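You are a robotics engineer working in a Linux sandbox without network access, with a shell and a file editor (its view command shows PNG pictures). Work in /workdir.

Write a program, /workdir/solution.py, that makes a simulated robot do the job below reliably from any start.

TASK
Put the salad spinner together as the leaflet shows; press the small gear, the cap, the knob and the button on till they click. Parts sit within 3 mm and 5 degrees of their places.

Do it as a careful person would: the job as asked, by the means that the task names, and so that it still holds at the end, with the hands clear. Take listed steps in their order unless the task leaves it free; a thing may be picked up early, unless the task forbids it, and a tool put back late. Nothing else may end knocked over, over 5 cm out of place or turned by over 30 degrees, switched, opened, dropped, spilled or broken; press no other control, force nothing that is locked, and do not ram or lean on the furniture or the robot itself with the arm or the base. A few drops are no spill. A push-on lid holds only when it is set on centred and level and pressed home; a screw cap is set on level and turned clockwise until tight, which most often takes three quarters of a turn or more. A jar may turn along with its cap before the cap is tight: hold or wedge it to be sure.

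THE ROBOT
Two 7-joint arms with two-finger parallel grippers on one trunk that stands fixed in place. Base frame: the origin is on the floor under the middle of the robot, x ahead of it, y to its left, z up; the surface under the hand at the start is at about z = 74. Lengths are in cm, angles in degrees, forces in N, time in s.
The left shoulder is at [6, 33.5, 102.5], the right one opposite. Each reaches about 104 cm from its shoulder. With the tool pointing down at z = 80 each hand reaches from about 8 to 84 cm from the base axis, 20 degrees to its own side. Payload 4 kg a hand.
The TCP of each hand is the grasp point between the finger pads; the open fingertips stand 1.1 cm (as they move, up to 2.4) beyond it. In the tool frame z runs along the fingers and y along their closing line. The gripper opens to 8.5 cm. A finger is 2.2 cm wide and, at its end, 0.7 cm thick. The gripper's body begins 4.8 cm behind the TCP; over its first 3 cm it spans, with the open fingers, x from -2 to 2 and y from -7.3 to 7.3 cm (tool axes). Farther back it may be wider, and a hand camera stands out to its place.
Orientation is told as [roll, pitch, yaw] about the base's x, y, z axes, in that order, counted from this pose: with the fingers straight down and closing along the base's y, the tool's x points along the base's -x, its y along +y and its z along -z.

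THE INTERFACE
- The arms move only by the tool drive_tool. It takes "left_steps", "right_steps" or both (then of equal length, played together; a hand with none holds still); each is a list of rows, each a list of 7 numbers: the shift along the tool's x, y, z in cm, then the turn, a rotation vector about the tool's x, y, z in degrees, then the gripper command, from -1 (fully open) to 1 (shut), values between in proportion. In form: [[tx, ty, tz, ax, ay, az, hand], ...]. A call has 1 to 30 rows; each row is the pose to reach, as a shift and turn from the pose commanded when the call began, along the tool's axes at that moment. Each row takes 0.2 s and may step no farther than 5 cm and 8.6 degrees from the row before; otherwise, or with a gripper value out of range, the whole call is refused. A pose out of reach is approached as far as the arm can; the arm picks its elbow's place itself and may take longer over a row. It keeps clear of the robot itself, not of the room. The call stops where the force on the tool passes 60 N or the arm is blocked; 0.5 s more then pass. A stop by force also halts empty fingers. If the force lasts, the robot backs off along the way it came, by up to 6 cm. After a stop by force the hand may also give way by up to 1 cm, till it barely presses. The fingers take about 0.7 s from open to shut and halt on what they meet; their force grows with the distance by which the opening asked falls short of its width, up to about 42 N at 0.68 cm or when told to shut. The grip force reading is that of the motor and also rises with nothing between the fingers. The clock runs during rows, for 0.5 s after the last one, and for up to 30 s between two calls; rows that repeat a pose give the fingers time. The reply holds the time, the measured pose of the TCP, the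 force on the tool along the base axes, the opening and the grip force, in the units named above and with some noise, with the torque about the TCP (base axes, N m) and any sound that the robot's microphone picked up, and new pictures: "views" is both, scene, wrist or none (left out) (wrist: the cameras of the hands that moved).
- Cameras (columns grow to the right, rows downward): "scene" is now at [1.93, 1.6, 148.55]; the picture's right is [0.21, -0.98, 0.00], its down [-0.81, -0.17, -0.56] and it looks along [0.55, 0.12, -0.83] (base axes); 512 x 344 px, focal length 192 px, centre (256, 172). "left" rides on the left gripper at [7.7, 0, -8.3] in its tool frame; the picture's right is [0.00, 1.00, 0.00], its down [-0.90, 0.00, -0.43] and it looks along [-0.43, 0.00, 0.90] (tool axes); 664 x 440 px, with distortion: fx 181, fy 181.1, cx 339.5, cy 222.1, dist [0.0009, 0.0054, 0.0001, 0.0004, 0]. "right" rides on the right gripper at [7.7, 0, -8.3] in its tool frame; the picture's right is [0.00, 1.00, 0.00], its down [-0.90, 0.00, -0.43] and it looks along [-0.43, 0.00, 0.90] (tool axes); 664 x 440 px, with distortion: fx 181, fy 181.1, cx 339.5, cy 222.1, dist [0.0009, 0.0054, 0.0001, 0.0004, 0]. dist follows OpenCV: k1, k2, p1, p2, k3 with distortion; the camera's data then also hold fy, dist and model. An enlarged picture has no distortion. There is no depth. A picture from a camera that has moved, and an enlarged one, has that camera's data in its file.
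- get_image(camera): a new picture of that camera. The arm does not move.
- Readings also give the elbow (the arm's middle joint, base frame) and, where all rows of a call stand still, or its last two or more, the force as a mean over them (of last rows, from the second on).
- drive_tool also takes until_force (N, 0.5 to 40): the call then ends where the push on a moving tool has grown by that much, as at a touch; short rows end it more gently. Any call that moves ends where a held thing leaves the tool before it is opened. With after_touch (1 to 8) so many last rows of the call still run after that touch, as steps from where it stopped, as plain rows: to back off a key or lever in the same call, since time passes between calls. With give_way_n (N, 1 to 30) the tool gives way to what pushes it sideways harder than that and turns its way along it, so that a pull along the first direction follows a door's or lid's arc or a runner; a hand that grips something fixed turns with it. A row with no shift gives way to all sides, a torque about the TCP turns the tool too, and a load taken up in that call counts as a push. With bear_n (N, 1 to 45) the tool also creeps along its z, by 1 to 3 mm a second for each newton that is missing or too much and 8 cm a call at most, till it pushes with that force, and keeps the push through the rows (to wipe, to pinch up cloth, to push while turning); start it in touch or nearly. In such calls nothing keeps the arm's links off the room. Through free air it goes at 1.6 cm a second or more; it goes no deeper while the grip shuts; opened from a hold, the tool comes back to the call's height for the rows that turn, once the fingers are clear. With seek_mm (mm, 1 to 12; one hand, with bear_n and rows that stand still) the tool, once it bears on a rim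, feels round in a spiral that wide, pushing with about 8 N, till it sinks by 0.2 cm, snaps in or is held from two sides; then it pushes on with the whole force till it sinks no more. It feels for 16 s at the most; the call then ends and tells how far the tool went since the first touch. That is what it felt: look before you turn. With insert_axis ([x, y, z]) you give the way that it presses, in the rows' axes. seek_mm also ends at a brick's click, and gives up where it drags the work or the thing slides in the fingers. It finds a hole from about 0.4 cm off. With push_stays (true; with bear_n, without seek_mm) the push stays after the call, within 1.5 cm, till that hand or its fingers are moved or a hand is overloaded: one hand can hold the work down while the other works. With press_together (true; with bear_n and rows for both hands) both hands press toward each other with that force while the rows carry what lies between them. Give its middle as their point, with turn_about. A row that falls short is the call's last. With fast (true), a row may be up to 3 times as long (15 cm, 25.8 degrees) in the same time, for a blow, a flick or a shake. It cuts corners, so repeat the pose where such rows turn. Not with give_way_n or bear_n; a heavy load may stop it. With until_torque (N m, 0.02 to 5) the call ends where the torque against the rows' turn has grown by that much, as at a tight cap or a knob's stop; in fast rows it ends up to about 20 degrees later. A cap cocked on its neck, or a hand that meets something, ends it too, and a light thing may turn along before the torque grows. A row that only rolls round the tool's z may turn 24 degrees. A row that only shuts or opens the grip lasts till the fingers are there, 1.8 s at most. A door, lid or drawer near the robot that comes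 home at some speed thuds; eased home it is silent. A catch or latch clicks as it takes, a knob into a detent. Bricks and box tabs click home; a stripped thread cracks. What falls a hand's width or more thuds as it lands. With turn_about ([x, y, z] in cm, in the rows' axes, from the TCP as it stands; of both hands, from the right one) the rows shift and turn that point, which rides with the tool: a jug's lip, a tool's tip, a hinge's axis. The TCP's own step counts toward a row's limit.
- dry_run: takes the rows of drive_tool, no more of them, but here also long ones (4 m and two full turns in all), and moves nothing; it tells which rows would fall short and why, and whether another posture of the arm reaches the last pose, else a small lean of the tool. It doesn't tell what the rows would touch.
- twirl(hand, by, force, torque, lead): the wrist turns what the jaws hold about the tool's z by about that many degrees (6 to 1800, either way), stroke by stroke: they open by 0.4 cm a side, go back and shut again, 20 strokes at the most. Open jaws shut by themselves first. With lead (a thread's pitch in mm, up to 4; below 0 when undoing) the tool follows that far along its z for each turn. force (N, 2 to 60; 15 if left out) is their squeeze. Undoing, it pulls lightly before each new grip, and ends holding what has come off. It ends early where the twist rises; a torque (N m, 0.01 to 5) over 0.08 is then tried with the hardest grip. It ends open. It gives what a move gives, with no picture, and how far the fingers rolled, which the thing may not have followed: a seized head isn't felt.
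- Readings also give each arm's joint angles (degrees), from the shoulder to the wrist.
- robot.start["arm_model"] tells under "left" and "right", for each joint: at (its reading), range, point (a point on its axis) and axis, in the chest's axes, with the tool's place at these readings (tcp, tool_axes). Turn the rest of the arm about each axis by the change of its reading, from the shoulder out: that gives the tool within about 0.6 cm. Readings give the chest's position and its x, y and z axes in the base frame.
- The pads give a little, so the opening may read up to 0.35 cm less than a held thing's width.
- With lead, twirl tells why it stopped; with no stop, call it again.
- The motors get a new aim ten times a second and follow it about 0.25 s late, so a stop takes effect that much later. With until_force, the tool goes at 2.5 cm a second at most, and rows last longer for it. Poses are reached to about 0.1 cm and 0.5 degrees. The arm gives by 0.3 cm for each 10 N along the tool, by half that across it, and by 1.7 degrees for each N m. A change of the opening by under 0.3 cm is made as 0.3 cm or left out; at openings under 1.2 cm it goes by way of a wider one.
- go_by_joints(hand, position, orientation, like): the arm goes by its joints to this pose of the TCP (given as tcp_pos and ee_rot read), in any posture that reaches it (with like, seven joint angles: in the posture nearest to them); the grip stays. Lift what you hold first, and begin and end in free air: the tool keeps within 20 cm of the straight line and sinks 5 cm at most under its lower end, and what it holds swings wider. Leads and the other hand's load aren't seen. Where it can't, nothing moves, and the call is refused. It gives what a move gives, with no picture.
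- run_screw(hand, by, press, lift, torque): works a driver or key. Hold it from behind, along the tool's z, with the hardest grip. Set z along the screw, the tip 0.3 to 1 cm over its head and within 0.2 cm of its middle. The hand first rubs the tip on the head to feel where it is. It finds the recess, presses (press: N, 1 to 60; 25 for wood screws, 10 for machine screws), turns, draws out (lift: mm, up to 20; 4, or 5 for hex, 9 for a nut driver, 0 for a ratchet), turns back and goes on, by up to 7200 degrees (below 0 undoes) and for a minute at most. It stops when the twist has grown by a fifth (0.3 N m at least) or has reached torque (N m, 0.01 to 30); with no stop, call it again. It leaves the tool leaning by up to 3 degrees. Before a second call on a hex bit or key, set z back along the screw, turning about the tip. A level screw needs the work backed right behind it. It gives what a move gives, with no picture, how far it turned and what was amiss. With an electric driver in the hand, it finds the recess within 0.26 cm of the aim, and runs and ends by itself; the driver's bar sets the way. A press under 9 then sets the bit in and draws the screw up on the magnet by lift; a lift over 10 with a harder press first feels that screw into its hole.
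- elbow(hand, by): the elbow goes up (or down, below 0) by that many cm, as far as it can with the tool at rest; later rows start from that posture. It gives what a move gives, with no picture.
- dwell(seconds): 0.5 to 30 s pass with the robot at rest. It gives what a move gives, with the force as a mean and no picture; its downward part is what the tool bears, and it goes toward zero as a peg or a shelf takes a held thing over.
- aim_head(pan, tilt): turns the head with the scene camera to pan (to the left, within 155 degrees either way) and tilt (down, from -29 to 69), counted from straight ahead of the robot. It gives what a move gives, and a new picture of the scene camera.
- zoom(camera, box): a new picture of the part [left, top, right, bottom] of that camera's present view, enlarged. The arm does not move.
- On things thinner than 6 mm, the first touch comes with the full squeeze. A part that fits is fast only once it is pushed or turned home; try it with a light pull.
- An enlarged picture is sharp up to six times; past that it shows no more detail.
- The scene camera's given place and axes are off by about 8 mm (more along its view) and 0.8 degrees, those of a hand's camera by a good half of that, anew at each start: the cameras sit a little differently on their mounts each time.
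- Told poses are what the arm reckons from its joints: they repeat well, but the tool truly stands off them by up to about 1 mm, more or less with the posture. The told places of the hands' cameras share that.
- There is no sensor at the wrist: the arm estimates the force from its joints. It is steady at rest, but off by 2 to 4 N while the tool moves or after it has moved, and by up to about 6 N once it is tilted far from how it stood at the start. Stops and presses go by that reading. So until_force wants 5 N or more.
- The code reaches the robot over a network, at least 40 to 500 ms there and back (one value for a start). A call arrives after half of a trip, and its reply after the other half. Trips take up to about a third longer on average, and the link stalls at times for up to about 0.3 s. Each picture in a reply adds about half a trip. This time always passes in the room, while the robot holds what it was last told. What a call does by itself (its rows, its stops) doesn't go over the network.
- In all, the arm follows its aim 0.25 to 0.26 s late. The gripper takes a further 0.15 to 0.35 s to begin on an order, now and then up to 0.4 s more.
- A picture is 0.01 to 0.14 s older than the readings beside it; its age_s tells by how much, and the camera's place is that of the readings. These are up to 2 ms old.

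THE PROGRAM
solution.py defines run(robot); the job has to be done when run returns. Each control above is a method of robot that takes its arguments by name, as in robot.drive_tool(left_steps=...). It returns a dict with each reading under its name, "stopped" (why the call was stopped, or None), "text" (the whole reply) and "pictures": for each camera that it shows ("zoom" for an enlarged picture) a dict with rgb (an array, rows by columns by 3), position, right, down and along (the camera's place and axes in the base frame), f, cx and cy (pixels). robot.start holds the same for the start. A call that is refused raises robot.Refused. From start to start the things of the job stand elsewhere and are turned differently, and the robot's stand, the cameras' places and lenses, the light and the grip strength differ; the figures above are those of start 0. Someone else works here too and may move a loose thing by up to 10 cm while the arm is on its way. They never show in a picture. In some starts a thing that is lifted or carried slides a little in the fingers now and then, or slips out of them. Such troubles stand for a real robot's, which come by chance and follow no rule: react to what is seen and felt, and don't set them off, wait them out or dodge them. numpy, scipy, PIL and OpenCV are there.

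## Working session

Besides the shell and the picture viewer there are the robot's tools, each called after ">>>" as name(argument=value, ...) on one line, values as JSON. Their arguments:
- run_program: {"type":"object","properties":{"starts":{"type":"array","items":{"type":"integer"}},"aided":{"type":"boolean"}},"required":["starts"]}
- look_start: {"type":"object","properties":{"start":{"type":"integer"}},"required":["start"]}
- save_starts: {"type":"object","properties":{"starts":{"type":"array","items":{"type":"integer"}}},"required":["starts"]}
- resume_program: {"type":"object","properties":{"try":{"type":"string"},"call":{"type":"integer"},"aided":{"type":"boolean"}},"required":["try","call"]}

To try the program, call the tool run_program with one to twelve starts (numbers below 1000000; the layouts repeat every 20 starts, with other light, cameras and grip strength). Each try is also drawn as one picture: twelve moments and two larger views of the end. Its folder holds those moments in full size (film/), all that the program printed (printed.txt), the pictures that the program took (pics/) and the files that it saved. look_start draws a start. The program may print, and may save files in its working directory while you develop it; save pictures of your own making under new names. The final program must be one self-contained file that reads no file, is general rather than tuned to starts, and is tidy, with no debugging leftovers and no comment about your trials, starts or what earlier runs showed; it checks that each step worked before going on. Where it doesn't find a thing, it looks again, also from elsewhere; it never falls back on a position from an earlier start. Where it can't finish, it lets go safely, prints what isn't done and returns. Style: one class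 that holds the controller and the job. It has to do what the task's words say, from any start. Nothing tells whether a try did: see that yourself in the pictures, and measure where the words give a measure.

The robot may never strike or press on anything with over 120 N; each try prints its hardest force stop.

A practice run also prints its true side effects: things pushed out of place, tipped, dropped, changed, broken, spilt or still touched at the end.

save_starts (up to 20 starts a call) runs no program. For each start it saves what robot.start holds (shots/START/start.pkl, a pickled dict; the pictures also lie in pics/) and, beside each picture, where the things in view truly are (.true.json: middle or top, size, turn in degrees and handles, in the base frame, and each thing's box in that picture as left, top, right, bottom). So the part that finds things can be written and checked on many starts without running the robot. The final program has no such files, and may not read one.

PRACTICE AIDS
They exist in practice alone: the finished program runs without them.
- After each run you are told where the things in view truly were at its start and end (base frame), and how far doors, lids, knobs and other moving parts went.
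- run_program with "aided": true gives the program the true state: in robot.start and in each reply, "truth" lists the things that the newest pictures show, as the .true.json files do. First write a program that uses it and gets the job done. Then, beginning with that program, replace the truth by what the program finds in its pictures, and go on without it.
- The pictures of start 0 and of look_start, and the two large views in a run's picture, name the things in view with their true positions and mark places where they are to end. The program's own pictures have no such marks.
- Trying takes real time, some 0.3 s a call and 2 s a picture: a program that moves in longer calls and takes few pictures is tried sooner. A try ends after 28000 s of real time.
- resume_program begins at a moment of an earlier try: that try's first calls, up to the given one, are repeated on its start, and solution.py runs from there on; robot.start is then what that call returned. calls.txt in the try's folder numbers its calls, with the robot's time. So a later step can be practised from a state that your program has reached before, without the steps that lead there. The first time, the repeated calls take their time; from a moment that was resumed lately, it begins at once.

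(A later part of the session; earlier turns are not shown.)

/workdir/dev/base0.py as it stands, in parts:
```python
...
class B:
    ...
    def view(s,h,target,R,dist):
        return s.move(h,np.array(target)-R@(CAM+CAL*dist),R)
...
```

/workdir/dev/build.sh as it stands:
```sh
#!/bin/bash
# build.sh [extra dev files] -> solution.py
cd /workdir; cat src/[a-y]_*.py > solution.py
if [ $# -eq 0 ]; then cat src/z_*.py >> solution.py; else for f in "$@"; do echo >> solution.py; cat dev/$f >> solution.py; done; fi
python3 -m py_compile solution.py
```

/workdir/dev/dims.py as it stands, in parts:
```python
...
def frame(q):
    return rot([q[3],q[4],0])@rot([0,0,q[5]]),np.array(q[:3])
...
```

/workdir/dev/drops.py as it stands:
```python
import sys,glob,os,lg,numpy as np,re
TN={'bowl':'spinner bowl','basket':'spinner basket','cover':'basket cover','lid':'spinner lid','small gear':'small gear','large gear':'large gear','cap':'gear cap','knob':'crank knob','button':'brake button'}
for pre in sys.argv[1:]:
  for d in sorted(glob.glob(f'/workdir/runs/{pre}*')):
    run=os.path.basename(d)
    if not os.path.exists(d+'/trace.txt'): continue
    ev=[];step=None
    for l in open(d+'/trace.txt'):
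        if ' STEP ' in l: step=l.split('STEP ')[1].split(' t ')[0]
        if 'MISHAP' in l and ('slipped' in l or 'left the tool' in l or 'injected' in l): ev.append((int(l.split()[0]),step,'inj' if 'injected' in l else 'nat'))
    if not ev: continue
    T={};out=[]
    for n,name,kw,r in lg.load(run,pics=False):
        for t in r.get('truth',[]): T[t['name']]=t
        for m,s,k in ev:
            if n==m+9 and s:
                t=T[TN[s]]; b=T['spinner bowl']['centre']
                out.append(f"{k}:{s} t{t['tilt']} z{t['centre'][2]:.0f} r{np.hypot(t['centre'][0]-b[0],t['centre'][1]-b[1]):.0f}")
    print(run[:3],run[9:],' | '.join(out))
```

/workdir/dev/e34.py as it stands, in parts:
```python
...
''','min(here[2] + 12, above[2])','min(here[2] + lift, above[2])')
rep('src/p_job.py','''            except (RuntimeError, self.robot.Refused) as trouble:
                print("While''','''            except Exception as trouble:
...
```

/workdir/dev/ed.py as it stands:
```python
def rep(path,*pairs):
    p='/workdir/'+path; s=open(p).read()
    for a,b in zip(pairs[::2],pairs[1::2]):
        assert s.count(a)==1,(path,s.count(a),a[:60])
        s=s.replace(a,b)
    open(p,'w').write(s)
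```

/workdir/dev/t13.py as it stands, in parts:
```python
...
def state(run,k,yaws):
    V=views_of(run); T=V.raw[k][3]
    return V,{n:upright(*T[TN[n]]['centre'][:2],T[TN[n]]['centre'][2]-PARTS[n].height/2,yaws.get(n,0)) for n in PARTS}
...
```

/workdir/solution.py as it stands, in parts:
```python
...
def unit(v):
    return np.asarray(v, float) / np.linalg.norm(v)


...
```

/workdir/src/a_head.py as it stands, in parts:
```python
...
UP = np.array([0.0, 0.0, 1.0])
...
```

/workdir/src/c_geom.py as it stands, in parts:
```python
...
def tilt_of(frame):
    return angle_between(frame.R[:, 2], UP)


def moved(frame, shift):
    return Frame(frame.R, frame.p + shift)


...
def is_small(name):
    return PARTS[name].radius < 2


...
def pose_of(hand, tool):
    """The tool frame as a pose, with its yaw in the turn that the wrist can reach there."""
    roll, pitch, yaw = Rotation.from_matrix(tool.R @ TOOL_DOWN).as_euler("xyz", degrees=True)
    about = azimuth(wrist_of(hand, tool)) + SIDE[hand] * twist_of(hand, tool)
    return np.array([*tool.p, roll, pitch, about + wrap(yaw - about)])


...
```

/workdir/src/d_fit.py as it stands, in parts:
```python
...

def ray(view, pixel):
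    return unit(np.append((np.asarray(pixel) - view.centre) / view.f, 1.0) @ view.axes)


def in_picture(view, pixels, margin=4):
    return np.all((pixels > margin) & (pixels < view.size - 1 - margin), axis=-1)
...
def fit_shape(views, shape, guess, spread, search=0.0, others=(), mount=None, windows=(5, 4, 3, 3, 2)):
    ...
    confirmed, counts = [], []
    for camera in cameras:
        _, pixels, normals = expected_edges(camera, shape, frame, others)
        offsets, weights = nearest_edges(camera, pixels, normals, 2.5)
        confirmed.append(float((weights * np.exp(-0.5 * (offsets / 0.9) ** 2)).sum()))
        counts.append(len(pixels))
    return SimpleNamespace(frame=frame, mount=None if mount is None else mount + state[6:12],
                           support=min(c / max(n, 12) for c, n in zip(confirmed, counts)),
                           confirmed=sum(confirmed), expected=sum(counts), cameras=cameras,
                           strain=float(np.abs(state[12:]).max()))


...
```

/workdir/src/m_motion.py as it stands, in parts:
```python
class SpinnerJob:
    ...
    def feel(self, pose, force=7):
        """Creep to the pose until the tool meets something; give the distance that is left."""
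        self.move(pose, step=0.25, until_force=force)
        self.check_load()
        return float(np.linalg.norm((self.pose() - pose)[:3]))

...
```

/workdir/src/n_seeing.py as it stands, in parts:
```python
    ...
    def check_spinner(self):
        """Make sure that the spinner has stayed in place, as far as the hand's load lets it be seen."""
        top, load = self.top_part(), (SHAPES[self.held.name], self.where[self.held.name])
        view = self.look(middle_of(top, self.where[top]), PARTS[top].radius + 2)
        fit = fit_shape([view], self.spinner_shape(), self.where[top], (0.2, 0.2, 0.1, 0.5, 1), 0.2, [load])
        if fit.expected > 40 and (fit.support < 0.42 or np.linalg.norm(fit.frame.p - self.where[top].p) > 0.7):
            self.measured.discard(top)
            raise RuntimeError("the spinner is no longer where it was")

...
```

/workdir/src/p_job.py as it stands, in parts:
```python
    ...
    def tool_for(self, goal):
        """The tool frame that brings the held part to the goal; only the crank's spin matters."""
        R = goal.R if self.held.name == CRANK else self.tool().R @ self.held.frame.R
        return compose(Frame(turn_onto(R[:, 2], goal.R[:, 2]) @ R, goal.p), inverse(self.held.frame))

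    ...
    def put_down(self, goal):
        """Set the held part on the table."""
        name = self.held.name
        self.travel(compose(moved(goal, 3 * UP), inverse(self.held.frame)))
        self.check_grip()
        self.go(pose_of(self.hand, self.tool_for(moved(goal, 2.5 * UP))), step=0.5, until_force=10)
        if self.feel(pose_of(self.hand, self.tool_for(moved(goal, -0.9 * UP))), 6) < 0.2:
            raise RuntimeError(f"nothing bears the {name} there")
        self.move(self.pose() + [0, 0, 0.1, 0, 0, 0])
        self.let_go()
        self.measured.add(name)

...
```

```bash
cd /workdir/dev; python3 - <<'E'
from ed import rep
rep('src/p_job.py',
'''        if self.feel(pose_of(self.hand, self.tool_for(moved(goal, -0.9 * UP))), 6) < 0.2:
            raise RuntimeError(f"nothing bears the {name} there")
''',
'''        left = self.feel(pose_of(self.hand, self.tool_for(moved(goal, -0.9 * UP))), 6)
        swings_level = not is_small(name) and tilt_of(goal) > 3
        if left < 0.2 and not swings_level:
            raise RuntimeError(f"nothing bears the {name} there")
''')
rep('src/n_seeing.py',
'''        if fit.expected > 40 and (fit.support < 0.42 or np.linalg.norm(fit.frame.p - self.where[top].p) > 0.7):
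''',
'''        shift = np.linalg.norm(fit.frame.p - self.where[top].p)
        if fit.expected > 40 and (fit.support < 0.42 or shift > 0.7):
''')
E
timeout 500 python3 drops.py 01 02 2>&1 | grep -o 'nat:[a-z ]* t[0-9.]* z[0-9]* r[0-9]*' | sort | awk '{print}' | tr '\n' ';'
```

```text
nat:basket t0 z80 r18;nat:basket t0 z80 r23;nat:basket t0 z80 r23;nat:basket t0 z80 r24;nat:basket t0 z80 r29;nat:basket t0 z80 r36;nat:basket t0 z81 r0;nat:basket t0 z81 r0;nat:button t0 z75 r22;nat:button t0 z75 r23;nat:button t0 z76 r25;nat:button t0 z76 r32;nat:button t180 z75 r21;nat:button t90 z75 r20;nat:cap t0 z5 r37;nat:cap t180 z75 r25;nat:cap t90 z76 r24;nat:cover t0 z75 r16;nat:cover t0 z75 r16;nat:cover t0 z75 r21;nat:cover t0 z75 r23;nat:cover t0 z75 r23;nat:cover t0 z75 r24;nat:cover t0 z75 r24;nat:cover t0 z75 r26;nat:cover t0 z75 r28;nat:cover t0 z75 r30;nat:cover t0 z75 r35;nat:cover t82 z82 r9;nat:knob t135 z76 r28;nat:knob t90 z75 r14;nat:knob t90 z75 r15;nat:knob t90 z75 r21;nat:knob t90 z75 r27;nat:knob t90 z75 r32;nat:large gear t0 z75 r21;nat:large gear t0 z75 r25;nat:large gear t0 z76 r38;nat:large gear t6 z76 r27;nat:lid t0 z76 r29;nat:lid t0 z76 r42;nat:small gear t0 z75 r15;nat:small gear t100 z75 r11;nat:small gear t100 z75 r16;nat:small gear t100 z86 r8;nat:small gear t180 z75 r21;nat:small gear t180 z75 r22;
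```

```bash
cd /workdir; dev/build.sh; grep -n -B3 -A1 '^# -----\|^class \|^def run\|^    # ------' solution.py | head -150; python3 - <<'E'
import ast,re
s=open('/workdir/solution.py').read()
t=ast.parse(s)
names=[n.name for n in ast.walk(t) if isinstance(n,ast.FunctionDef)]
names+=[x.id for n in t.body if isinstance(n,ast.Assign) for tg in n.targets for x in ast.walk(tg) if isinstance(x,ast.Name)]
for n in names:
    if len(re.findall(r'\b'+n+r'\b',s))<2: print('unused',n)
for a in ['strain','cameras','bumps','floor','work_area','pitch','hold','told_eye','faint']:
    print(a,len(re.findall(r'\.'+a+r'\b',s)))
E
```

```text
16-Frame = namedtuple("Frame", "R p")
17-Grasp = namedtuple("Grasp", "tool pitch width opening hold")
18-
19:# ---------------------------------------------------------------------------------------- robot
20-TABLE = 74.0
--
37-MAP_SCALE = 4
38-MAP_GRID = np.dstack(np.meshgrid(np.arange(10, 110, 1 / MAP_SCALE), np.arange(-70, 75, 1 / MAP_SCALE)))
39-
40:# ---------------------------------------------------------------------------------------- parts
41-BLANK, ROUND, SHARP = range(3)
--
150-SURFACES = {name: surface_points(SHAPES[name], 0.6 if part.radius > 5 else 0.25)
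151-            for name, part in PARTS.items()}
152-
153:# ------------------------------------------------------------------------------------- geometry
154-def unit(v):
--
395-        if hold > 0.45:
396-            tool = moved(tips, -R[:, 2] * tip_depth(2 * band.radius))
397-            yield Grasp(tool, pitch, 2 * band.radius, 2 * (band.radius + play), min(hold, 1.5))
398:# ------------------------------------------------------------------------- fitting model edges
399-def aimed(view, mount):
--
655-    return aimed(view, mount)
656-
657-
658:# ------------------------------------------------------------------------------ finding by colour
659-def wood_colour(view):
--
797-    return found
798-
799-
800:# -------------------------------------------------------------------------- searching for a pose
801-def shrunk(view, factor):
--
940-    starts = [Frame(frame.R @ turn_z(spin), frame.p) for spin in (0, -2.5, 2.5, -5, 5)]
941-    return max((fit_shape(views, shape, start, (*spread[:4], 3), 0, others, fit.mount)
942-                for start in starts), key=merit)
943:class SpinnerJob:
944-    """The controller of both arms and the assembly job.
--
971-        self.attempt = 0
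972-        self.mishaps = Counter()
973-
974:    # ------------------------------------------------------------------------------- readings
975-    def pose(self, hand=None):
--
995-            self.clicked.add(self.step)
996-        return reply
997-
998:    # --------------------------------------------------------------------------------- motion
999-    def rows(self, poses):
--
1146-        return self.use(min(SIDE, key=strain))
1147-
1148-
1149:    # -------------------------------------------------------------------------------- cameras
1150-    @staticmethod
--
1215-            views.append(self.look(middle_of(name, self.where[name]), radius + doubt))
1216-        return views
1217-
1218:    # ---------------------------------------------------------------------------------- finding
1219-    def survey(self):
--
1330-        self.record(name, fit.frame)
1331-        return True
1332-
1333:    # -------------------------------------------------------------------------------- measuring
1334-    def top_part(self):
--
1439-        best = max(wider, key=merit)
1440-        return best if merit(best) > merit(near) + 0.05 * near.expected else near
1441-
1442:    # --------------------------------------------------------------------------------- planning
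1443-    def seat(self, name):
--
1600-    def can_reach(self, tools, obstacles, opening=0, gap=0.2):
1601-        return all(reaches(self.hand, t) and hand_gap(t, opening, obstacles) > gap for t in tools)
1602-
1603:    # --------------------------------------------------------------------------------- handling
1604-    def pick(self, name, grasp):
--
1779-            self.where[name] = upright(*point[:2], deck[2] if on_top else TABLE)
1780-            self.measured.discard(name)
1781-
1782:    # -------------------------------------------------------------------------------------- job
1783-    def prepare(self):
--
1853-        print("Not done: " + missing if missing else "The salad spinner is assembled.")
1854-
1855-
1856:def run(robot):
1857-    SpinnerJob(robot).run()
unused ray
unused __init__
strain 0
cameras 1
bumps 3
floor 8
work_area 3
pitch 4
hold 3
told_eye 1
faint 2
```

```bash
cd /workdir/dev; grep -n "ray(\|strain" *.py | head; cat > build.sh <<'E'
#!/bin/bash
# build.sh [extra dev files] -> solution.py
cd /workdir
python3 - "$@" <<'P'
import glob,sys,re
parts=sorted(glob.glob('src/[a-y]_*.py'))
out=''
for f in parts:
    s=open(f).read().strip('\n')
    out+=('' if not out else '\n\n' if s.startswith('    ') or f.endswith('b_shapes.py') else '\n\n\n')+s
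extra=['dev/'+a for a in sys.argv[1:]] or glob.glob('src/z_*.py')
for f in extra: out+='\n\n\n'+open(f).read().strip('\n')
open('solution.py','w').write(out+'\n')
P
python3 -m py_compile solution.py
E
python3 - <<'E'
from ed import rep
rep('src/d_fit.py',
'''def ray(view, pixel):
    return unit(np.append((np.asarray(pixel) - view.centre) / view.f, 1.0) @ view.axes)


''','',
'''                           confirmed=sum(confirmed), expected=sum(counts), cameras=cameras,
                           strain=float(np.abs(state[12:]).max()))
''','''                           confirmed=sum(confirmed), expected=sum(counts), cameras=cameras)
''')
E
cat dbg.py | head -80
```

```text
base0.py:5:def unit(v): v=np.asarray(v,float); return v/np.linalg.norm(v)
base0.py:6:CAM=np.array([7.7,0,-8.3]); CAL=unit([-.431,0,.902])
base0.py:15:    def pose(s,h): return np.array(s.last[h+'_tcp_pos'],float), rpy(*s.last[h+'_ee_rot'])
base0.py:18:        p=p0 if p is None else np.array(p,float); R=Ra if R is None else R
base0.py:35:        return s.move(h,np.array(target)-R@(CAM+CAL*dist),R)
base0.py:39:            d=np.array(P)-c['position']; z=d@c['along']; u=c['cx']+c['f']*(d@c['right'])/z; v=c['cy']+c['f']*(d@c['down'])/z; f=c['f']
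base0.py:41:            p,R=s.pose(h); q=R.T@(np.array(P)-p)-CAM; z=q@CAL; f=181; W,H=664,440
d2.py:10:d,q,m=solve(V,lid,d,[k for k in d if k not in('R','th')],[64.15,-14.11,74,0,0,np.radians(-89.6)],fixq=(2,3,4),mount=np.array([.003,.0065,.004,.33,.28,-.15,0]),fitmount=True,out='../pics/m2.png',ws=(4,3,3,3,2.5,2.5),shift=5)
d2.py:22:a=np.array([np.cos(np.radians(-125)),np.sin(np.radians(-125)),0])
d2.py:23:solve([Z[n] for n in (50,52,54)],cyl,d,list(d),[*(np.array([42.9,-14.4,75.75])-1.7*a),*(np.cross([0,0,1],a)*np.pi/2)[:2],0],fixq=(5,),mount=mR,ws=(16,12,8,6,4,3,2.5),out='../pics/m3.png')
import time as _t, traceback as _tb
TN={'bowl':'spinner bowl','basket':'spinner basket','cover':'basket cover','lid':'spinner lid','small gear':'small gear','large gear':'large gear','cap':'gear cap','knob':'crank knob','button':'brake button'}
_LOG=open('trace.txt','w'); _J=[None]
def _p(*a): print(_J[0].robot._n,_J[0].hand[0],*a,file=_LOG,flush=True)
def _truth(name,frame):
    t=_J[0].robot._T.get(TN[name])
    return '' if not t else f" err {(middle_of(name,frame)-t['centre']).round(2)} T{t['tilt']}"
def _sh(name,f):
    return f"{name} {f.frame.p.round(2)} t{tilt_of(f.frame):.1f} y{azimuth(f.frame.R[:,0]):.0f} sup {f.support:.2f} {f.confirmed:.0f}/{f.expected} st{f.strain:.2f}"+_truth(name,f.frame)
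_depth=[0]
def _wrapfit(fn):
    def g(views,name,*a,**k):
        _depth[0]+=1
        try: f=fn(views,name,*a,**k)
        finally: _depth[0]-=1
        if not _depth[0]: _p(fn.__name__,_sh(name,f),'' if f.mount is None else f"mount {np.degrees(f.mount[:3]).round(2)} {f.mount[3:].round(2)}")
        return f
    return g
_ee=either_end
def either_end(views,name,guess,others,lead=0.0):
    a,b=(refine(views,name,f,others) for f in (guess,frame_about(name,middle_of(name,guess),-guess.R[:,2])))
    _p('  ends %s %.2f'%(name,(merit(a)-merit(b))/max(a.expected,1)))
    return b if merit(b)>merit(a)+lead*a.expected else a
fit_large=_wrapfit(fit_large); search_pose=_wrapfit(search_pose); either_end=_wrapfit(either_end)
_snd=is_sound
def is_sound(fit,*a):
    r=_snd(fit,*a)
    if __import__('sys')._getframe(1).f_code.co_name=='measure_base': _p('  base sound',r,f"{fit.support:.2f} {fit.confirmed:.0f}/{fit.expected}",fit.frame.p.round(2))
    return r
_fs=fit_shape
def fit_shape(*a,**k):
    f=_fs(*a,**k)
    if __import__('sys')._getframe(1).f_code.co_name=='check_spinner': _p(f"  spinner {f.support:.2f}/{f.expected}",(f.frame.p-a[2].p).round(2))
    return f
class D(SpinnerJob):
    def fit_here(s,name,guess,*a,**k):
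        f=super().fit_here(name,guess,*a,**k); _p('held' if s.held else 'here',_sh(name,f),'d',((f.frame.p-guess.p)@s.tool().R).round(2),'w',s.opening()); return f
    def feel(s,pose,*a,**k):
        d=super().feel(pose,*a,**k); _p('feel left %.2f'%d,'F',s.reading[s.hand+'_force'],s.reading.get('heard') or ''); return d
    def push(s,sh):
        super().push(sh); s._pf=getattr(s,'_pf',[])+[f"{s.upward_force():.0f}"+('*' if s.reading.get('heard') else '')]
    def press(s,name):
        s._pf=[]
        try: super().press(name)
        finally: _p('press',name,' '.join(s._pf))
    def choose(s,name):
        t=_t.time(); n=s.robot._n; P=super().choose(name)
        if P is None: _p('plan',name,'NONE'); return None
        G,goal,d=P; g=G.tool
        _p('plan',name,'seat' if d else f'stage t{tilt_of(goal):.0f}','pick',pose_of(s.hand,compose(s.where[name],g)).round(0),'put',pose_of(s.hand,compose(goal,g)).round(0),'tips',(g.p+g.R[:,2]*tip_depth(G.width)).round(2),f'p{G.pitch} h{G.hold:.2f} o{G.opening-G.width:.1f}',f'{_t.time()-t:.1f}s',s.robot._n-n,'dry'); return G,goal,d
    def strokes(s,name):
        for a,b in super().strokes(name):
            _p('stroke',pose_of(s.hand,a).round(1),pose_of(s.hand,b).round(1)); yield a,b
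    def survey(s):
        f=super().survey(); _p('survey',' '.join(f"{n[:5]}:{len(v)}"+(f"/{np.linalg.norm((v[0].p-s.robot._T[TN[n]]['centre'])[:2]):.1f}" if v and TN[n] in s.robot._T else '') for n,v in f.items()),'leaf',s.leaflet[:,0].min(initial=999).round()); return f
    def places_in(s,view,name,point):
        f=super().places_in(view,name,point); _p('scan',name,[x.p.round(1).tolist() for x in f],s.robot._T.get(TN[name],{}).get('centre','')); return f
    def bring(s,name):
        _p('STEP',name,'t',s.reading['t']); return super().bring(name)
    def recover(s):
        if __import__('sys').exc_info()[0]: _p('MISHAP',_tb.format_exc().strip().split('\n')[-1][:200],'@',[f.name for f in _tb.extract_tb(__import__('sys').exc_info()[2])][1:],s.reading[s.hand+'_joint angles'])
        super().recover()
    def is_seated(s,name,*a,**k):
        o=s.where[name].p-s.seat(name).p
        if np.linalg.norm(o)<3: _p('seated?',name,o.round(2),'tilt %.1f'%tilt_of(s.where[name]))
        return super().is_seated(name,*a,**k)
def run(robot):
    j=D(_Rec(robot)); _J[0]=j; t=_t.time()
    try: j.run()
    except Exception: _p(_tb.format_exc()); print('CRASH',_tb.format_exc()[-600:])
    _p('end',f'{_t.time()-t:.0f}s','robot t',j.reading['t'],{k:round(v) for k,v in j.robot._tt.items()})
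```

```bash
cd /workdir/dev; sed -i 's/ st{f.strain:.2f}//' dbg.py; grep -n "\.strain" *.py | cut -c1-80; cd ..; dev/build.sh; wc -l solution.py; tail -8 solution.py; grep -n "truth\|open(" solution.py
```

```text
off.py:39:    return f"p={f.frame.p.round(3)} tilt={tilt_of(f.frame):.2f} az={az
x0.py:2:    return f"p={f.frame.p.round(3)} tilt={tilt_of(f.frame):.2f} az={azim
1856 solution.py
                self.recover()
        self.recover()
        missing = ", ".join(self.missing())
        print("Not done: " + missing if missing else "The salad spinner is assembled.")


def run(robot):
    SpinnerJob(robot).run()
```

>>> run_program(starts=[1000,1001,1002,1003,1004,1005,1006,1007,1008,1009])

```text
start 1000: the program ran to its end; ended at 834 s after 438 calls; force stops 0; side effects: none; picture: runs/028_start1000/film.png
truly, at the start (base frame, cm): spinner bowl middle [56.9, 6.9, 79.3], turned -91.0 degrees; spinner basket middle [45.2, 40.2, 79.7], turned 58.0 degrees; basket cover middle [65.5, 30.0, 74.7], turned 0.0 degrees; spinner lid middle [64.3, -14.0, 75.9], turned -90.0 degrees; large gear middle [46.5, -28.5, 75.8], turned -119.0 degrees; small gear middle [45.3, -6.9, 75.7], turned 121.0 degrees; gear cap middle [39.1, -8.4, 75.1], turned -161.0 degrees; crank knob middle [42.9, -14.3, 75.7], turned -33.0 degrees; brake button middle [37.3, -29.6, 75.1], turned 107.0 degrees; prep board middle [45.4, -18.3, 74.3], turned -95.0 degrees; spinner leaflet middle [86.4, 11.2, 87.3], turned -92.0 degrees
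truly, at the end (base frame, cm): spinner bowl middle [57.0, 7.0, 79.3], turned -91.0 degrees; spinner basket middle [57.1, 7.0, 80.7], turned -15.0 degrees; basket cover middle [57.0, 7.0, 83.8], turned -58.0 degrees; spinner lid middle [57.0, 7.0, 85.8], turned 98.0 degrees; large gear middle [56.3, 12.0, 86.1], turned 38.0 degrees; small gear middle [57.1, 7.0, 86.0], turned 160.0 degrees; gear cap middle [56.3, 12.0, 87.6], turned 125.0 degrees; crank knob middle [58.4, 13.7, 87.5], turned -10.0 degrees; brake button middle [57.8, 1.6, 86.1], turned 170.0 degrees; checked tea towel middle [76.7, 63.5, 76.4], its own corners [[80.3, 58.5, 74.1], [64.6, 65.3, 74.1], [69.2, 56.8, 74.1], [95.3, 70.0, 74.1]], 17% lying open
The salad spinner is assembled.

start 1001: the program ran to its end; ended at 1035 s after 445 calls; force stops 0; side effects: none; picture: runs/028_start1001/film.png
truly, at the start (base frame, cm): spinner bowl middle [56.0, 18.5, 79.3], turned -3.0 degrees; spinner basket middle [45.7, 41.3, 79.7], turned 79.0 degrees; basket cover middle [65.0, 38.5, 74.7], turned -90.0 degrees; spinner lid middle [64.0, -9.0, 75.9], turned -90.0 degrees; large gear middle [46.4, -23.1, 75.8], turned -34.0 degrees; small gear middle [50.0, 1.7, 75.4], turned -106.0 degrees; gear cap middle [46.1, -9.1, 75.4], turned 156.0 degrees; crank knob middle [50.0, -4.7, 75.7], turned -177.0 degrees; brake button middle [40.9, -11.7, 75.8], turned 163.0 degrees; prep board middle [43.8, -11.5, 74.3], turned -92.0 degrees
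truly, at the end (base frame, cm): spinner bowl middle [56.0, 18.4, 79.3], turned -3.0 degrees; spinner basket middle [56.0, 18.4, 80.7], turned 18.0 degrees; basket cover middle [56.0, 18.3, 83.8], turned -145.0 degrees; spinner lid middle [56.0, 18.4, 85.8], turned -107.0 degrees; large gear middle [54.4, 13.6, 86.1], turned -165.0 degrees; small gear middle [56.0, 18.4, 86.0], turned -106.0 degrees; gear cap middle [54.5, 13.6, 87.6], turned 134.0 degrees; crank knob middle [51.9, 12.9, 87.5], turned 94.0 degrees; brake button middle [57.6, 23.6, 86.1], turned 167.0 degrees; checked tea towel middle [76.7, 68.5, 76.4], its own corners [[80.3, 63.5, 74.1], [64.6, 70.3, 74.1], [69.2, 61.8, 74.1], [95.3, 75.0, 74.1]], 17% lying open
Trying again: a move was stopped: stopped in row 5 (left hand): the held thing left the tool; the commanded pose is now the measured one
The salad spinner is assembled.

start 1002: the program ran to its end; ended at 889 s after 420 calls; force stops 0; side effects: none; picture: runs/028_start1002/film.png
truly, at the start (base frame, cm): spinner bowl middle [55.3, 12.9, 79.3], turned -98.0 degrees; spinner basket middle [40.2, 35.7, 79.7], turned -74.0 degrees; basket cover middle [60.5, 39.6, 74.7], turned -180.0 degrees; spinner lid middle [65.7, -17.4, 75.9], turned -94.0 degrees; large gear middle [39.8, -23.4, 75.8], turned 147.0 degrees; small gear middle [40.2, -8.0, 75.7], turned 50.0 degrees; gear cap middle [33.5, -15.2, 75.2], turned -155.0 degrees; crank knob middle [50.9, -2.2, 75.0], turned -146.0 degrees; brake button middle [42.5, -13.8, 75.8], turned -98.0 degrees; prep board middle [40.6, -17.9, 74.3], turned -86.0 degrees
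truly, at the end (base frame, cm): spinner bowl middle [55.4, 12.8, 79.3], turned -98.0 degrees; spinner basket middle [55.4, 12.9, 80.7], turned -142.0 degrees; basket cover middle [55.3, 12.9, 83.8], turned 113.0 degrees; spinner lid middle [55.4, 12.8, 85.8], turned -47.0 degrees; large gear middle [58.8, 9.2, 86.1], turned -107.0 degrees; small gear middle [55.4, 12.9, 86.0], turned 42.0 degrees; gear cap middle [58.8, 9.2, 87.6], turned -96.0 degrees; crank knob middle [58.0, 6.6, 87.5], turned 122.0 degrees; brake button middle [51.6, 16.8, 86.1], turned -101.0 degrees; checked tea towel middle [71.7, 63.5, 76.4], its own corners [[75.3, 58.5, 74.1], [59.6, 65.3, 74.1], [64.2, 56.8, 74.1], [90.3, 70.0, 74.1]], 17% lying open
The salad spinner is assembled.

start 1003: the program ran to its end; ended at 1028 s after 451 calls; force stops 0; side effects: none; picture: runs/028_start1003/film.png
truly, at the start (base frame, cm): spinner bowl middle [57.7, -5.4, 79.3], turned -86.0 degrees; spinner basket middle [44.1, 20.3, 79.7], turned 36.0 degrees; basket cover middle [65.7, 17.6, 74.7], turned -91.0 degrees; spinner lid middle [62.7, -29.9, 75.9], turned -92.0 degrees; large gear middle [43.9, -37.8, 75.8], turned -84.0 degrees; small gear middle [37.4, -30.1, 75.7], turned 107.0 degrees; gear cap middle [37.1, -40.9, 75.1], turned -140.0 degrees; crank knob middle [48.6, -26.6, 75.7], turned -2.0 degrees; brake button middle [42.8, -28.1, 75.8], turned -107.0 degrees; prep board middle [43.1, -30.8, 74.3], turned -84.0 degrees
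truly, at the end (base frame, cm): spinner bowl middle [57.9, -5.2, 79.3], turned -86.0 degrees; spinner basket middle [57.9, -5.1, 80.7], turned -16.0 degrees; basket cover middle [57.9, -5.2, 83.8], turned -158.0 degrees; spinner lid middle [57.8, -5.1, 85.8], turned 58.0 degrees; large gear middle [60.5, -0.8, 86.1], turned -2.0 degrees; small gear middle [57.9, -5.1, 86.0], turned 166.0 degrees; gear cap middle [60.5, -0.8, 87.6], turned -28.0 degrees; crank knob middle [63.1, -0.9, 87.5], turned 46.0 degrees; brake button middle [55.0, -9.8, 86.1], turned -66.0 degrees; prep board middle [43.1, -30.8, 74.3], turned -84.0 degrees; checked tea towel middle [76.7, 48.5, 76.4], its own corners [[80.4, 43.4, 74.1], [64.6, 50.2, 74.1], [69.3, 41.8, 74.1], [95.3, 54.9, 74.1]], 17% lying open
Trying again: the lid is no longer where it was
The salad spinner is assembled.

start 1004: the program ran to its end; ended at 971 s after 473 calls; force stops 0; side effects: none; picture: runs/028_start1004/film.png
truly, at the start (base frame, cm): spinner bowl middle [63.8, -0.5, 79.3], turned -78.0 degrees; spinner basket middle [46.1, 31.1, 79.7], turned 15.0 degrees; basket cover middle [66.6, 22.0, 74.7], turned -89.0 degrees; spinner lid middle [73.6, -34.2, 75.9], turned -85.0 degrees; large gear middle [47.0, -37.9, 75.8], turned 94.0 degrees; small gear middle [51.8, -20.4, 75.4], turned -112.0 degrees; gear cap middle [34.9, -39.1, 74.7], turned 73.0 degrees; crank knob middle [34.4, -24.6, 75.0], turned 146.0 degrees; brake button middle [39.0, -32.0, 75.8], turned 35.0 degrees; prep board middle [44.5, -26.5, 74.3], turned -90.0 degrees
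truly, at the end (base frame, cm): spinner bowl middle [63.9, -0.5, 79.3], turned -78.0 degrees; spinner basket middle [63.8, -0.5, 80.7], turned -46.0 degrees; basket cover middle [63.8, -0.4, 83.8], turned -150.0 degrees; spinner lid middle [63.8, -0.4, 85.8], turned 110.0 degrees; large gear middle [62.1, 4.2, 86.1], turned 49.0 degrees; small gear middle [63.8, -0.5, 86.0], turned 4.0 degrees; gear cap middle [62.1, 4.3, 87.6], turned -51.0 degrees; crank knob middle [63.8, 6.2, 87.5], turned 38.0 degrees; brake button middle [65.7, -5.6, 86.1], turned 89.0 degrees; checked tea towel middle [76.7, 53.5, 76.4], its own corners [[80.3, 48.5, 74.1], [64.6, 55.3, 74.1], [69.2, 46.8, 74.1], [95.3, 60.0, 74.1]], 17% lying open; prep board middle [44.5, -26.5, 74.3], turned -90.0 degrees
The salad spinner is assembled.

start 1005: the program ran to its end; ended at 1070 s after 446 calls; force stops 0; side effects: none; picture: runs/028_start1005/film.png
truly, at the start (base frame, cm): spinner bowl middle [54.0, -3.9, 79.3], turned -104.0 degrees; spinner basket middle [38.7, 19.2, 79.7], turned -89.0 degrees; basket cover middle [59.8, 19.8, 74.7], turned -89.0 degrees; spinner lid middle [68.5, -38.6, 75.9], turned -107.0 degrees; large gear middle [41.5, -43.5, 75.8], turned -147.0 degrees; small gear middle [46.9, -18.5, 75.4], turned -108.0 degrees; gear cap middle [40.1, -18.4, 75.2], turned -146.0 degrees; crank knob middle [32.9, -21.7, 75.0], turned 180.0 degrees; brake button middle [46.4, -29.6, 75.8], turned -165.0 degrees; prep board middle [40.9, -31.6, 74.3], turned -88.0 degrees; spinner leaflet middle [82.0, -0.4, 87.3], turned -87.0 degrees
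truly, at the end (base frame, cm): spinner bowl middle [54.2, -3.8, 79.3], turned -104.0 degrees; spinner basket middle [54.2, -3.8, 80.7], turned -142.0 degrees; basket cover middle [54.2, -3.8, 83.8], turned -158.0 degrees; spinner lid middle [54.2, -3.8, 85.8], turned 61.0 degrees; large gear middle [56.6, 0.6, 86.1], turned 1.0 degrees; small gear middle [54.2, -3.8, 86.0], turned -4.0 degrees; gear cap middle [56.6, 0.6, 87.6], turned -80.0 degrees; crank knob middle [59.3, 0.6, 87.5], turned -25.0 degrees; brake button middle [51.6, -8.6, 86.1], turned -106.0 degrees; prep board middle [40.9, -31.5, 74.3], turned -88.0 degrees; checked tea towel middle [71.7, 48.5, 76.4], its own corners [[75.4, 43.4, 74.1], [59.6, 50.2, 74.1], [64.3, 41.8, 74.1], [90.3, 54.9, 74.1]], 17% lying open
Trying again: the fingers met something beside the knob
The salad spinner is assembled.

start 1006: the program ran to its end; ended at 883 s after 448 calls; force stops 0; side effects: none; picture: runs/028_start1006/film.png
truly, at the start (base frame, cm): spinner bowl middle [63.6, 15.7, 79.3], turned 176.0 degrees; spinner basket middle [45.3, 37.3, 79.7], turned 9.0 degrees; basket cover middle [69.9, 43.5, 74.7], turned -87.0 degrees; spinner lid middle [64.7, -6.6, 75.9], turned -90.0 degrees; large gear middle [46.9, -17.3, 75.8], turned 142.0 degrees; small gear middle [37.2, -9.1, 75.4], turned 15.0 degrees; gear cap middle [51.5, 0.3, 75.1], turned 61.0 degrees; crank knob middle [36.7, -15.2, 75.0], turned -7.0 degrees; brake button middle [40.7, -3.2, 75.8], turned -81.0 degrees; prep board middle [44.5, -11.5, 74.3], turned -90.0 degrees
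truly, at the end (base frame, cm): spinner bowl middle [63.7, 15.7, 79.3], turned 176.0 degrees; spinner basket middle [63.8, 15.6, 80.7], turned -53.0 degrees; basket cover middle [63.8, 15.7, 83.8], turned -149.0 degrees; spinner lid middle [63.7, 15.6, 85.8], turned -107.0 degrees; large gear middle [62.2, 10.9, 86.1], turned -168.0 degrees; small gear middle [63.8, 15.6, 86.0], turned 87.0 degrees; gear cap middle [62.2, 10.8, 87.6], turned 79.0 degrees; crank knob middle [59.6, 10.3, 87.5], turned 18.0 degrees; brake button middle [65.3, 20.8, 86.1], turned -94.0 degrees; checked tea towel middle [76.7, 68.5, 76.4], its own corners [[80.4, 63.4, 74.1], [64.6, 70.2, 74.1], [69.3, 61.8, 74.1], [95.3, 74.9, 74.1]], 17% lying open
Trying again: the basket is no longer where it was
Trying again: the fingers met something beside the knob
The salad spinner is assembled.

start 1007: the program ran to its end; ended at 1144 s after 469 calls; force stops 0; side effects: none; picture: runs/028_start1007/film.png
truly, at the start (base frame, cm): spinner bowl middle [50.8, 10.3, 79.3], turned 175.0 degrees; spinner basket middle [28.4, 25.4, 79.7], turned -109.0 degrees; basket cover middle [51.8, 38.2, 74.7], turned -85.0 degrees; spinner lid middle [50.2, -13.6, 75.9], turned -94.0 degrees; large gear middle [33.6, -24.0, 75.8], turned -14.0 degrees; small gear middle [22.2, -7.9, 75.4], turned -34.0 degrees; gear cap middle [23.7, -24.7, 75.4], turned 104.0 degrees; crank knob middle [35.6, 1.3, 75.0], turned -110.0 degrees; brake button middle [26.1, -1.7, 75.0], turned 179.0 degrees; prep board middle [29.5, -16.5, 74.3], turned -90.0 degrees; spinner leaflet middle [72.9, 3.7, 87.3], turned -91.0 degrees
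truly, at the end (base frame, cm): spinner bowl middle [51.0, 16.6, 79.3], turned 175.0 degrees; spinner basket middle [51.0, 16.7, 80.7], turned -129.0 degrees; basket cover middle [51.1, 16.6, 83.8], turned -150.0 degrees; spinner lid middle [51.0, 16.6, 85.8], turned -111.0 degrees; large gear middle [49.3, 11.9, 86.1], turned -171.0 degrees; small gear middle [51.0, 16.7, 86.0], turned 35.0 degrees; gear cap middle [49.3, 11.9, 87.6], turned 107.0 degrees; crank knob middle [46.7, 11.5, 87.5], turned 150.0 degrees; brake button middle [52.9, 21.7, 86.1], turned 81.0 degrees; checked tea towel middle [61.7, 63.5, 76.4], its own corners [[65.3, 58.5, 74.1], [49.6, 65.3, 74.1], [54.2, 56.8, 74.1], [80.3, 70.0, 74.1]], 17% lying open
The salad spinner is assembled.

start 1008: the program ran to its end; ended at 1051 s after 460 calls; force stops 0; side effects: none; picture: runs/028_start1008/film.png
truly, at the start (base frame, cm): spinner bowl middle [60.0, 1.2, 79.3], turned -102.0 degrees; spinner basket middle [36.5, 18.4, 79.7], turned 111.0 degrees; basket cover middle [56.6, 24.3, 74.7], turned -93.0 degrees; spinner lid middle [60.6, -22.9, 75.9], turned -88.0 degrees; large gear middle [42.4, -34.1, 75.8], turned 150.0 degrees; small gear middle [37.2, -11.3, 75.1], turned 136.0 degrees; gear cap middle [40.7, -18.1, 75.4], turned 29.0 degrees; crank knob middle [33.6, -15.0, 75.7], turned -21.0 degrees; brake button middle [38.4, -23.0, 75.8], turned -63.0 degrees; prep board middle [39.6, -26.5, 74.3], turned -90.0 degrees
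truly, at the end (base frame, cm): spinner bowl middle [60.2, 1.2, 79.3], turned -102.0 degrees; spinner basket middle [60.1, 1.2, 80.7], turned 64.0 degrees; basket cover middle [60.1, 1.1, 83.8], turned -156.0 degrees; spinner lid middle [60.1, 1.2, 85.8], turned 92.0 degrees; large gear middle [59.9, 6.2, 86.1], turned 33.0 degrees; small gear middle [60.1, 1.2, 86.0], turned -136.0 degrees; gear cap middle [60.0, 6.2, 87.6], turned 21.0 degrees; crank knob middle [62.2, 7.6, 87.5], turned -89.0 degrees; brake button middle [60.3, -4.3, 86.1], turned -54.0 degrees; checked tea towel middle [71.7, 53.5, 76.4], its own corners [[75.3, 48.5, 74.1], [59.6, 55.3, 74.1], [64.2, 46.8, 74.1], [90.3, 60.0, 74.1]], 17% lying open; prep board middle [39.6, -26.5, 74.3], turned -90.0 degrees
Trying again: the small gear is no longer where it was
The salad spinner is assembled.

start 1009: the program ran to its end; ended at 996 s after 470 calls; force stops 0; side effects: none; picture: runs/028_start1009/film.png
truly, at the start (base frame, cm): spinner bowl middle [49.5, 12.7, 79.3], turned -88.0 degrees; spinner basket middle [34.8, 38.0, 79.7], turned 86.0 degrees; basket cover middle [52.9, 35.0, 74.7], turned -179.0 degrees; spinner lid middle [55.2, -15.1, 75.9], turned -85.0 degrees; large gear middle [34.4, -22.5, 75.8], turned -170.0 degrees; small gear middle [39.7, -3.0, 75.0], turned -89.0 degrees; gear cap middle [35.7, -15.3, 75.4], turned 171.0 degrees; crank knob middle [41.2, -12.0, 75.4], turned 63.0 degrees; brake button middle [30.8, -5.9, 75.8], turned -176.0 degrees; spinner leaflet middle [77.6, 18.1, 87.3], turned -92.0 degrees; prep board middle [34.2, -18.1, 74.3], turned -87.0 degrees
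truly, at the end (base frame, cm): spinner bowl middle [49.5, 12.7, 79.3], turned -88.0 degrees; spinner basket middle [49.5, 12.8, 80.7], turned 16.0 degrees; basket cover middle [49.4, 12.8, 83.8], turned 110.0 degrees; spinner lid middle [49.5, 12.6, 85.8], turned 77.0 degrees; large gear middle [50.7, 17.5, 86.1], turned 16.0 degrees; small gear middle [49.5, 12.8, 86.0], turned -56.0 degrees; gear cap middle [50.7, 17.5, 87.6], turned 175.0 degrees; crank knob middle [53.2, 18.3, 87.5], turned 89.0 degrees; brake button middle [48.3, 7.3, 86.1], turned -164.0 degrees; checked tea towel middle [66.7, 63.5, 76.4], its own corners [[70.4, 58.4, 74.1], [54.6, 65.2, 74.1], [59.3, 56.8, 74.1], [85.3, 69.9, 74.1]], 17% lying open
Trying again: the cover is no longer where it was
The salad spinner is assembled.
```

View /workdir/runs/028_start1007/film.png

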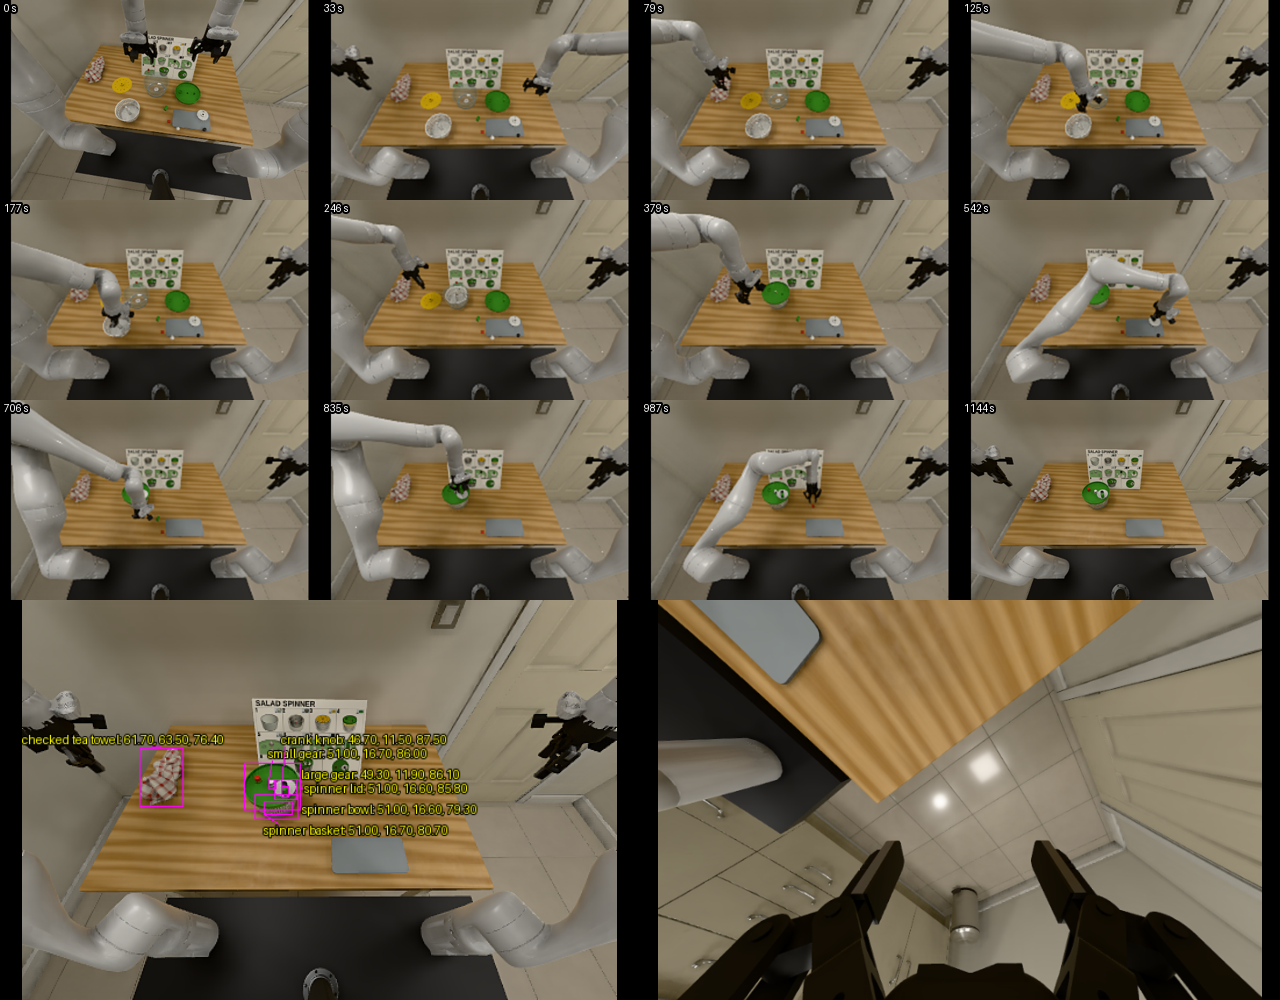

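```bash
cd /workdir; cp solution.py dev/solution_v1.py; ls runs/028_start1007 runs/028_start1007/film; ls runs/028_start1007/pics | head -50 | tr '\n' ' '; head -50 runs/028_start1007/calls.txt | cut -c1-160
```

```text
runs/028_start1007:
calls.txt
film
film.png
pics
printed.txt
solution.py

runs/028_start1007/film:
00_0s.png
01_33s.png
02_79s.png
03_125s.png
04_177s.png
05_246s.png
06_379s.png
07_542s.png
08_706s.png
09_835s.png
10_987s.png
11_1144s.png
000_left.json 000_left.png 000_right.json 000_right.png 000_scene.json 000_scene.png 007_scene.json 007_scene.png 008_zoom.json 008_zoom.png 009_zoom.json 009_zoom.png 010_zoom.json 010_zoom.png 014_zoom.json 014_zoom.png 019_zoom.json 019_zoom.png 021_zoom.json 021_zoom.png 025_zoom.json 025_zoom.png 028_zoom.json 028_zoom.png 030_zoom.json 030_zoom.png 033_zoom.json 033_zoom.png 041_zoom.json 041_zoom.png 045_zoom.json 045_zoom.png 047_zoom.json 047_zoom.png 051_zoom.json 051_zoom.png 054_zoom.json 054_zoom.png 056_zoom.json 056_zoom.png 059_zoom.json 059_zoom.png 063_zoom.json 063_zoom.png 067_zoom.json 067_zoom.png 069_zoom.json 069_zoom.png 072_zoom.json 072_zoom.png 1 1.8 s drive_tool
2 6.5 s go_by_joints
3 8.6 s drive_tool
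4 13.3 s go_by_joints
5 14.9 s aim_head
6 15.6 s zoom
7 16.4 s zoom
8 17.3 s zoom
9 21.8 s drive_tool
10 26.5 s drive_tool
11 27.0 s zoom
12 30.4 s drive_tool
13 33.0 s drive_tool
14 33.4 s zoom
15 36.9 s drive_tool
16 37.4 s zoom
17 41.6 s drive_tool
18 43.7 s drive_tool
19 44.2 s zoom
20 47.6 s drive_tool
21 48.2 s zoom
22 52.6 s drive_tool
23 53.1 s zoom
24 56.7 s drive_tool
25 57.3 s zoom
26 63.2 s drive_tool
27 71.5 s go_by_joints
28 74.0 s drive_tool
29 78.7 s drive_tool
30 79.2 s zoom
31 82.5 s drive_tool
32 86.0 s drive_tool
33 86.4 s zoom
34 89.8 s drive_tool
35 90.3 s zoom
36 94.6 s drive_tool
37 95.8 s drive_tool
38 96.4 s zoom
39 99.8 s drive_tool
40 100.3 s zoom
41 104.9 s drive_tool
42 105.5 s zoom
43 108.8 s drive_tool
44 109.4 s zoom
45 116.5 s drive_tool
46 117.9 s drive_tool
47 118.4 s zoom
48 121.6 s drive_tool
49 125.0 s drive_tool
50 125.5 s zoom
```

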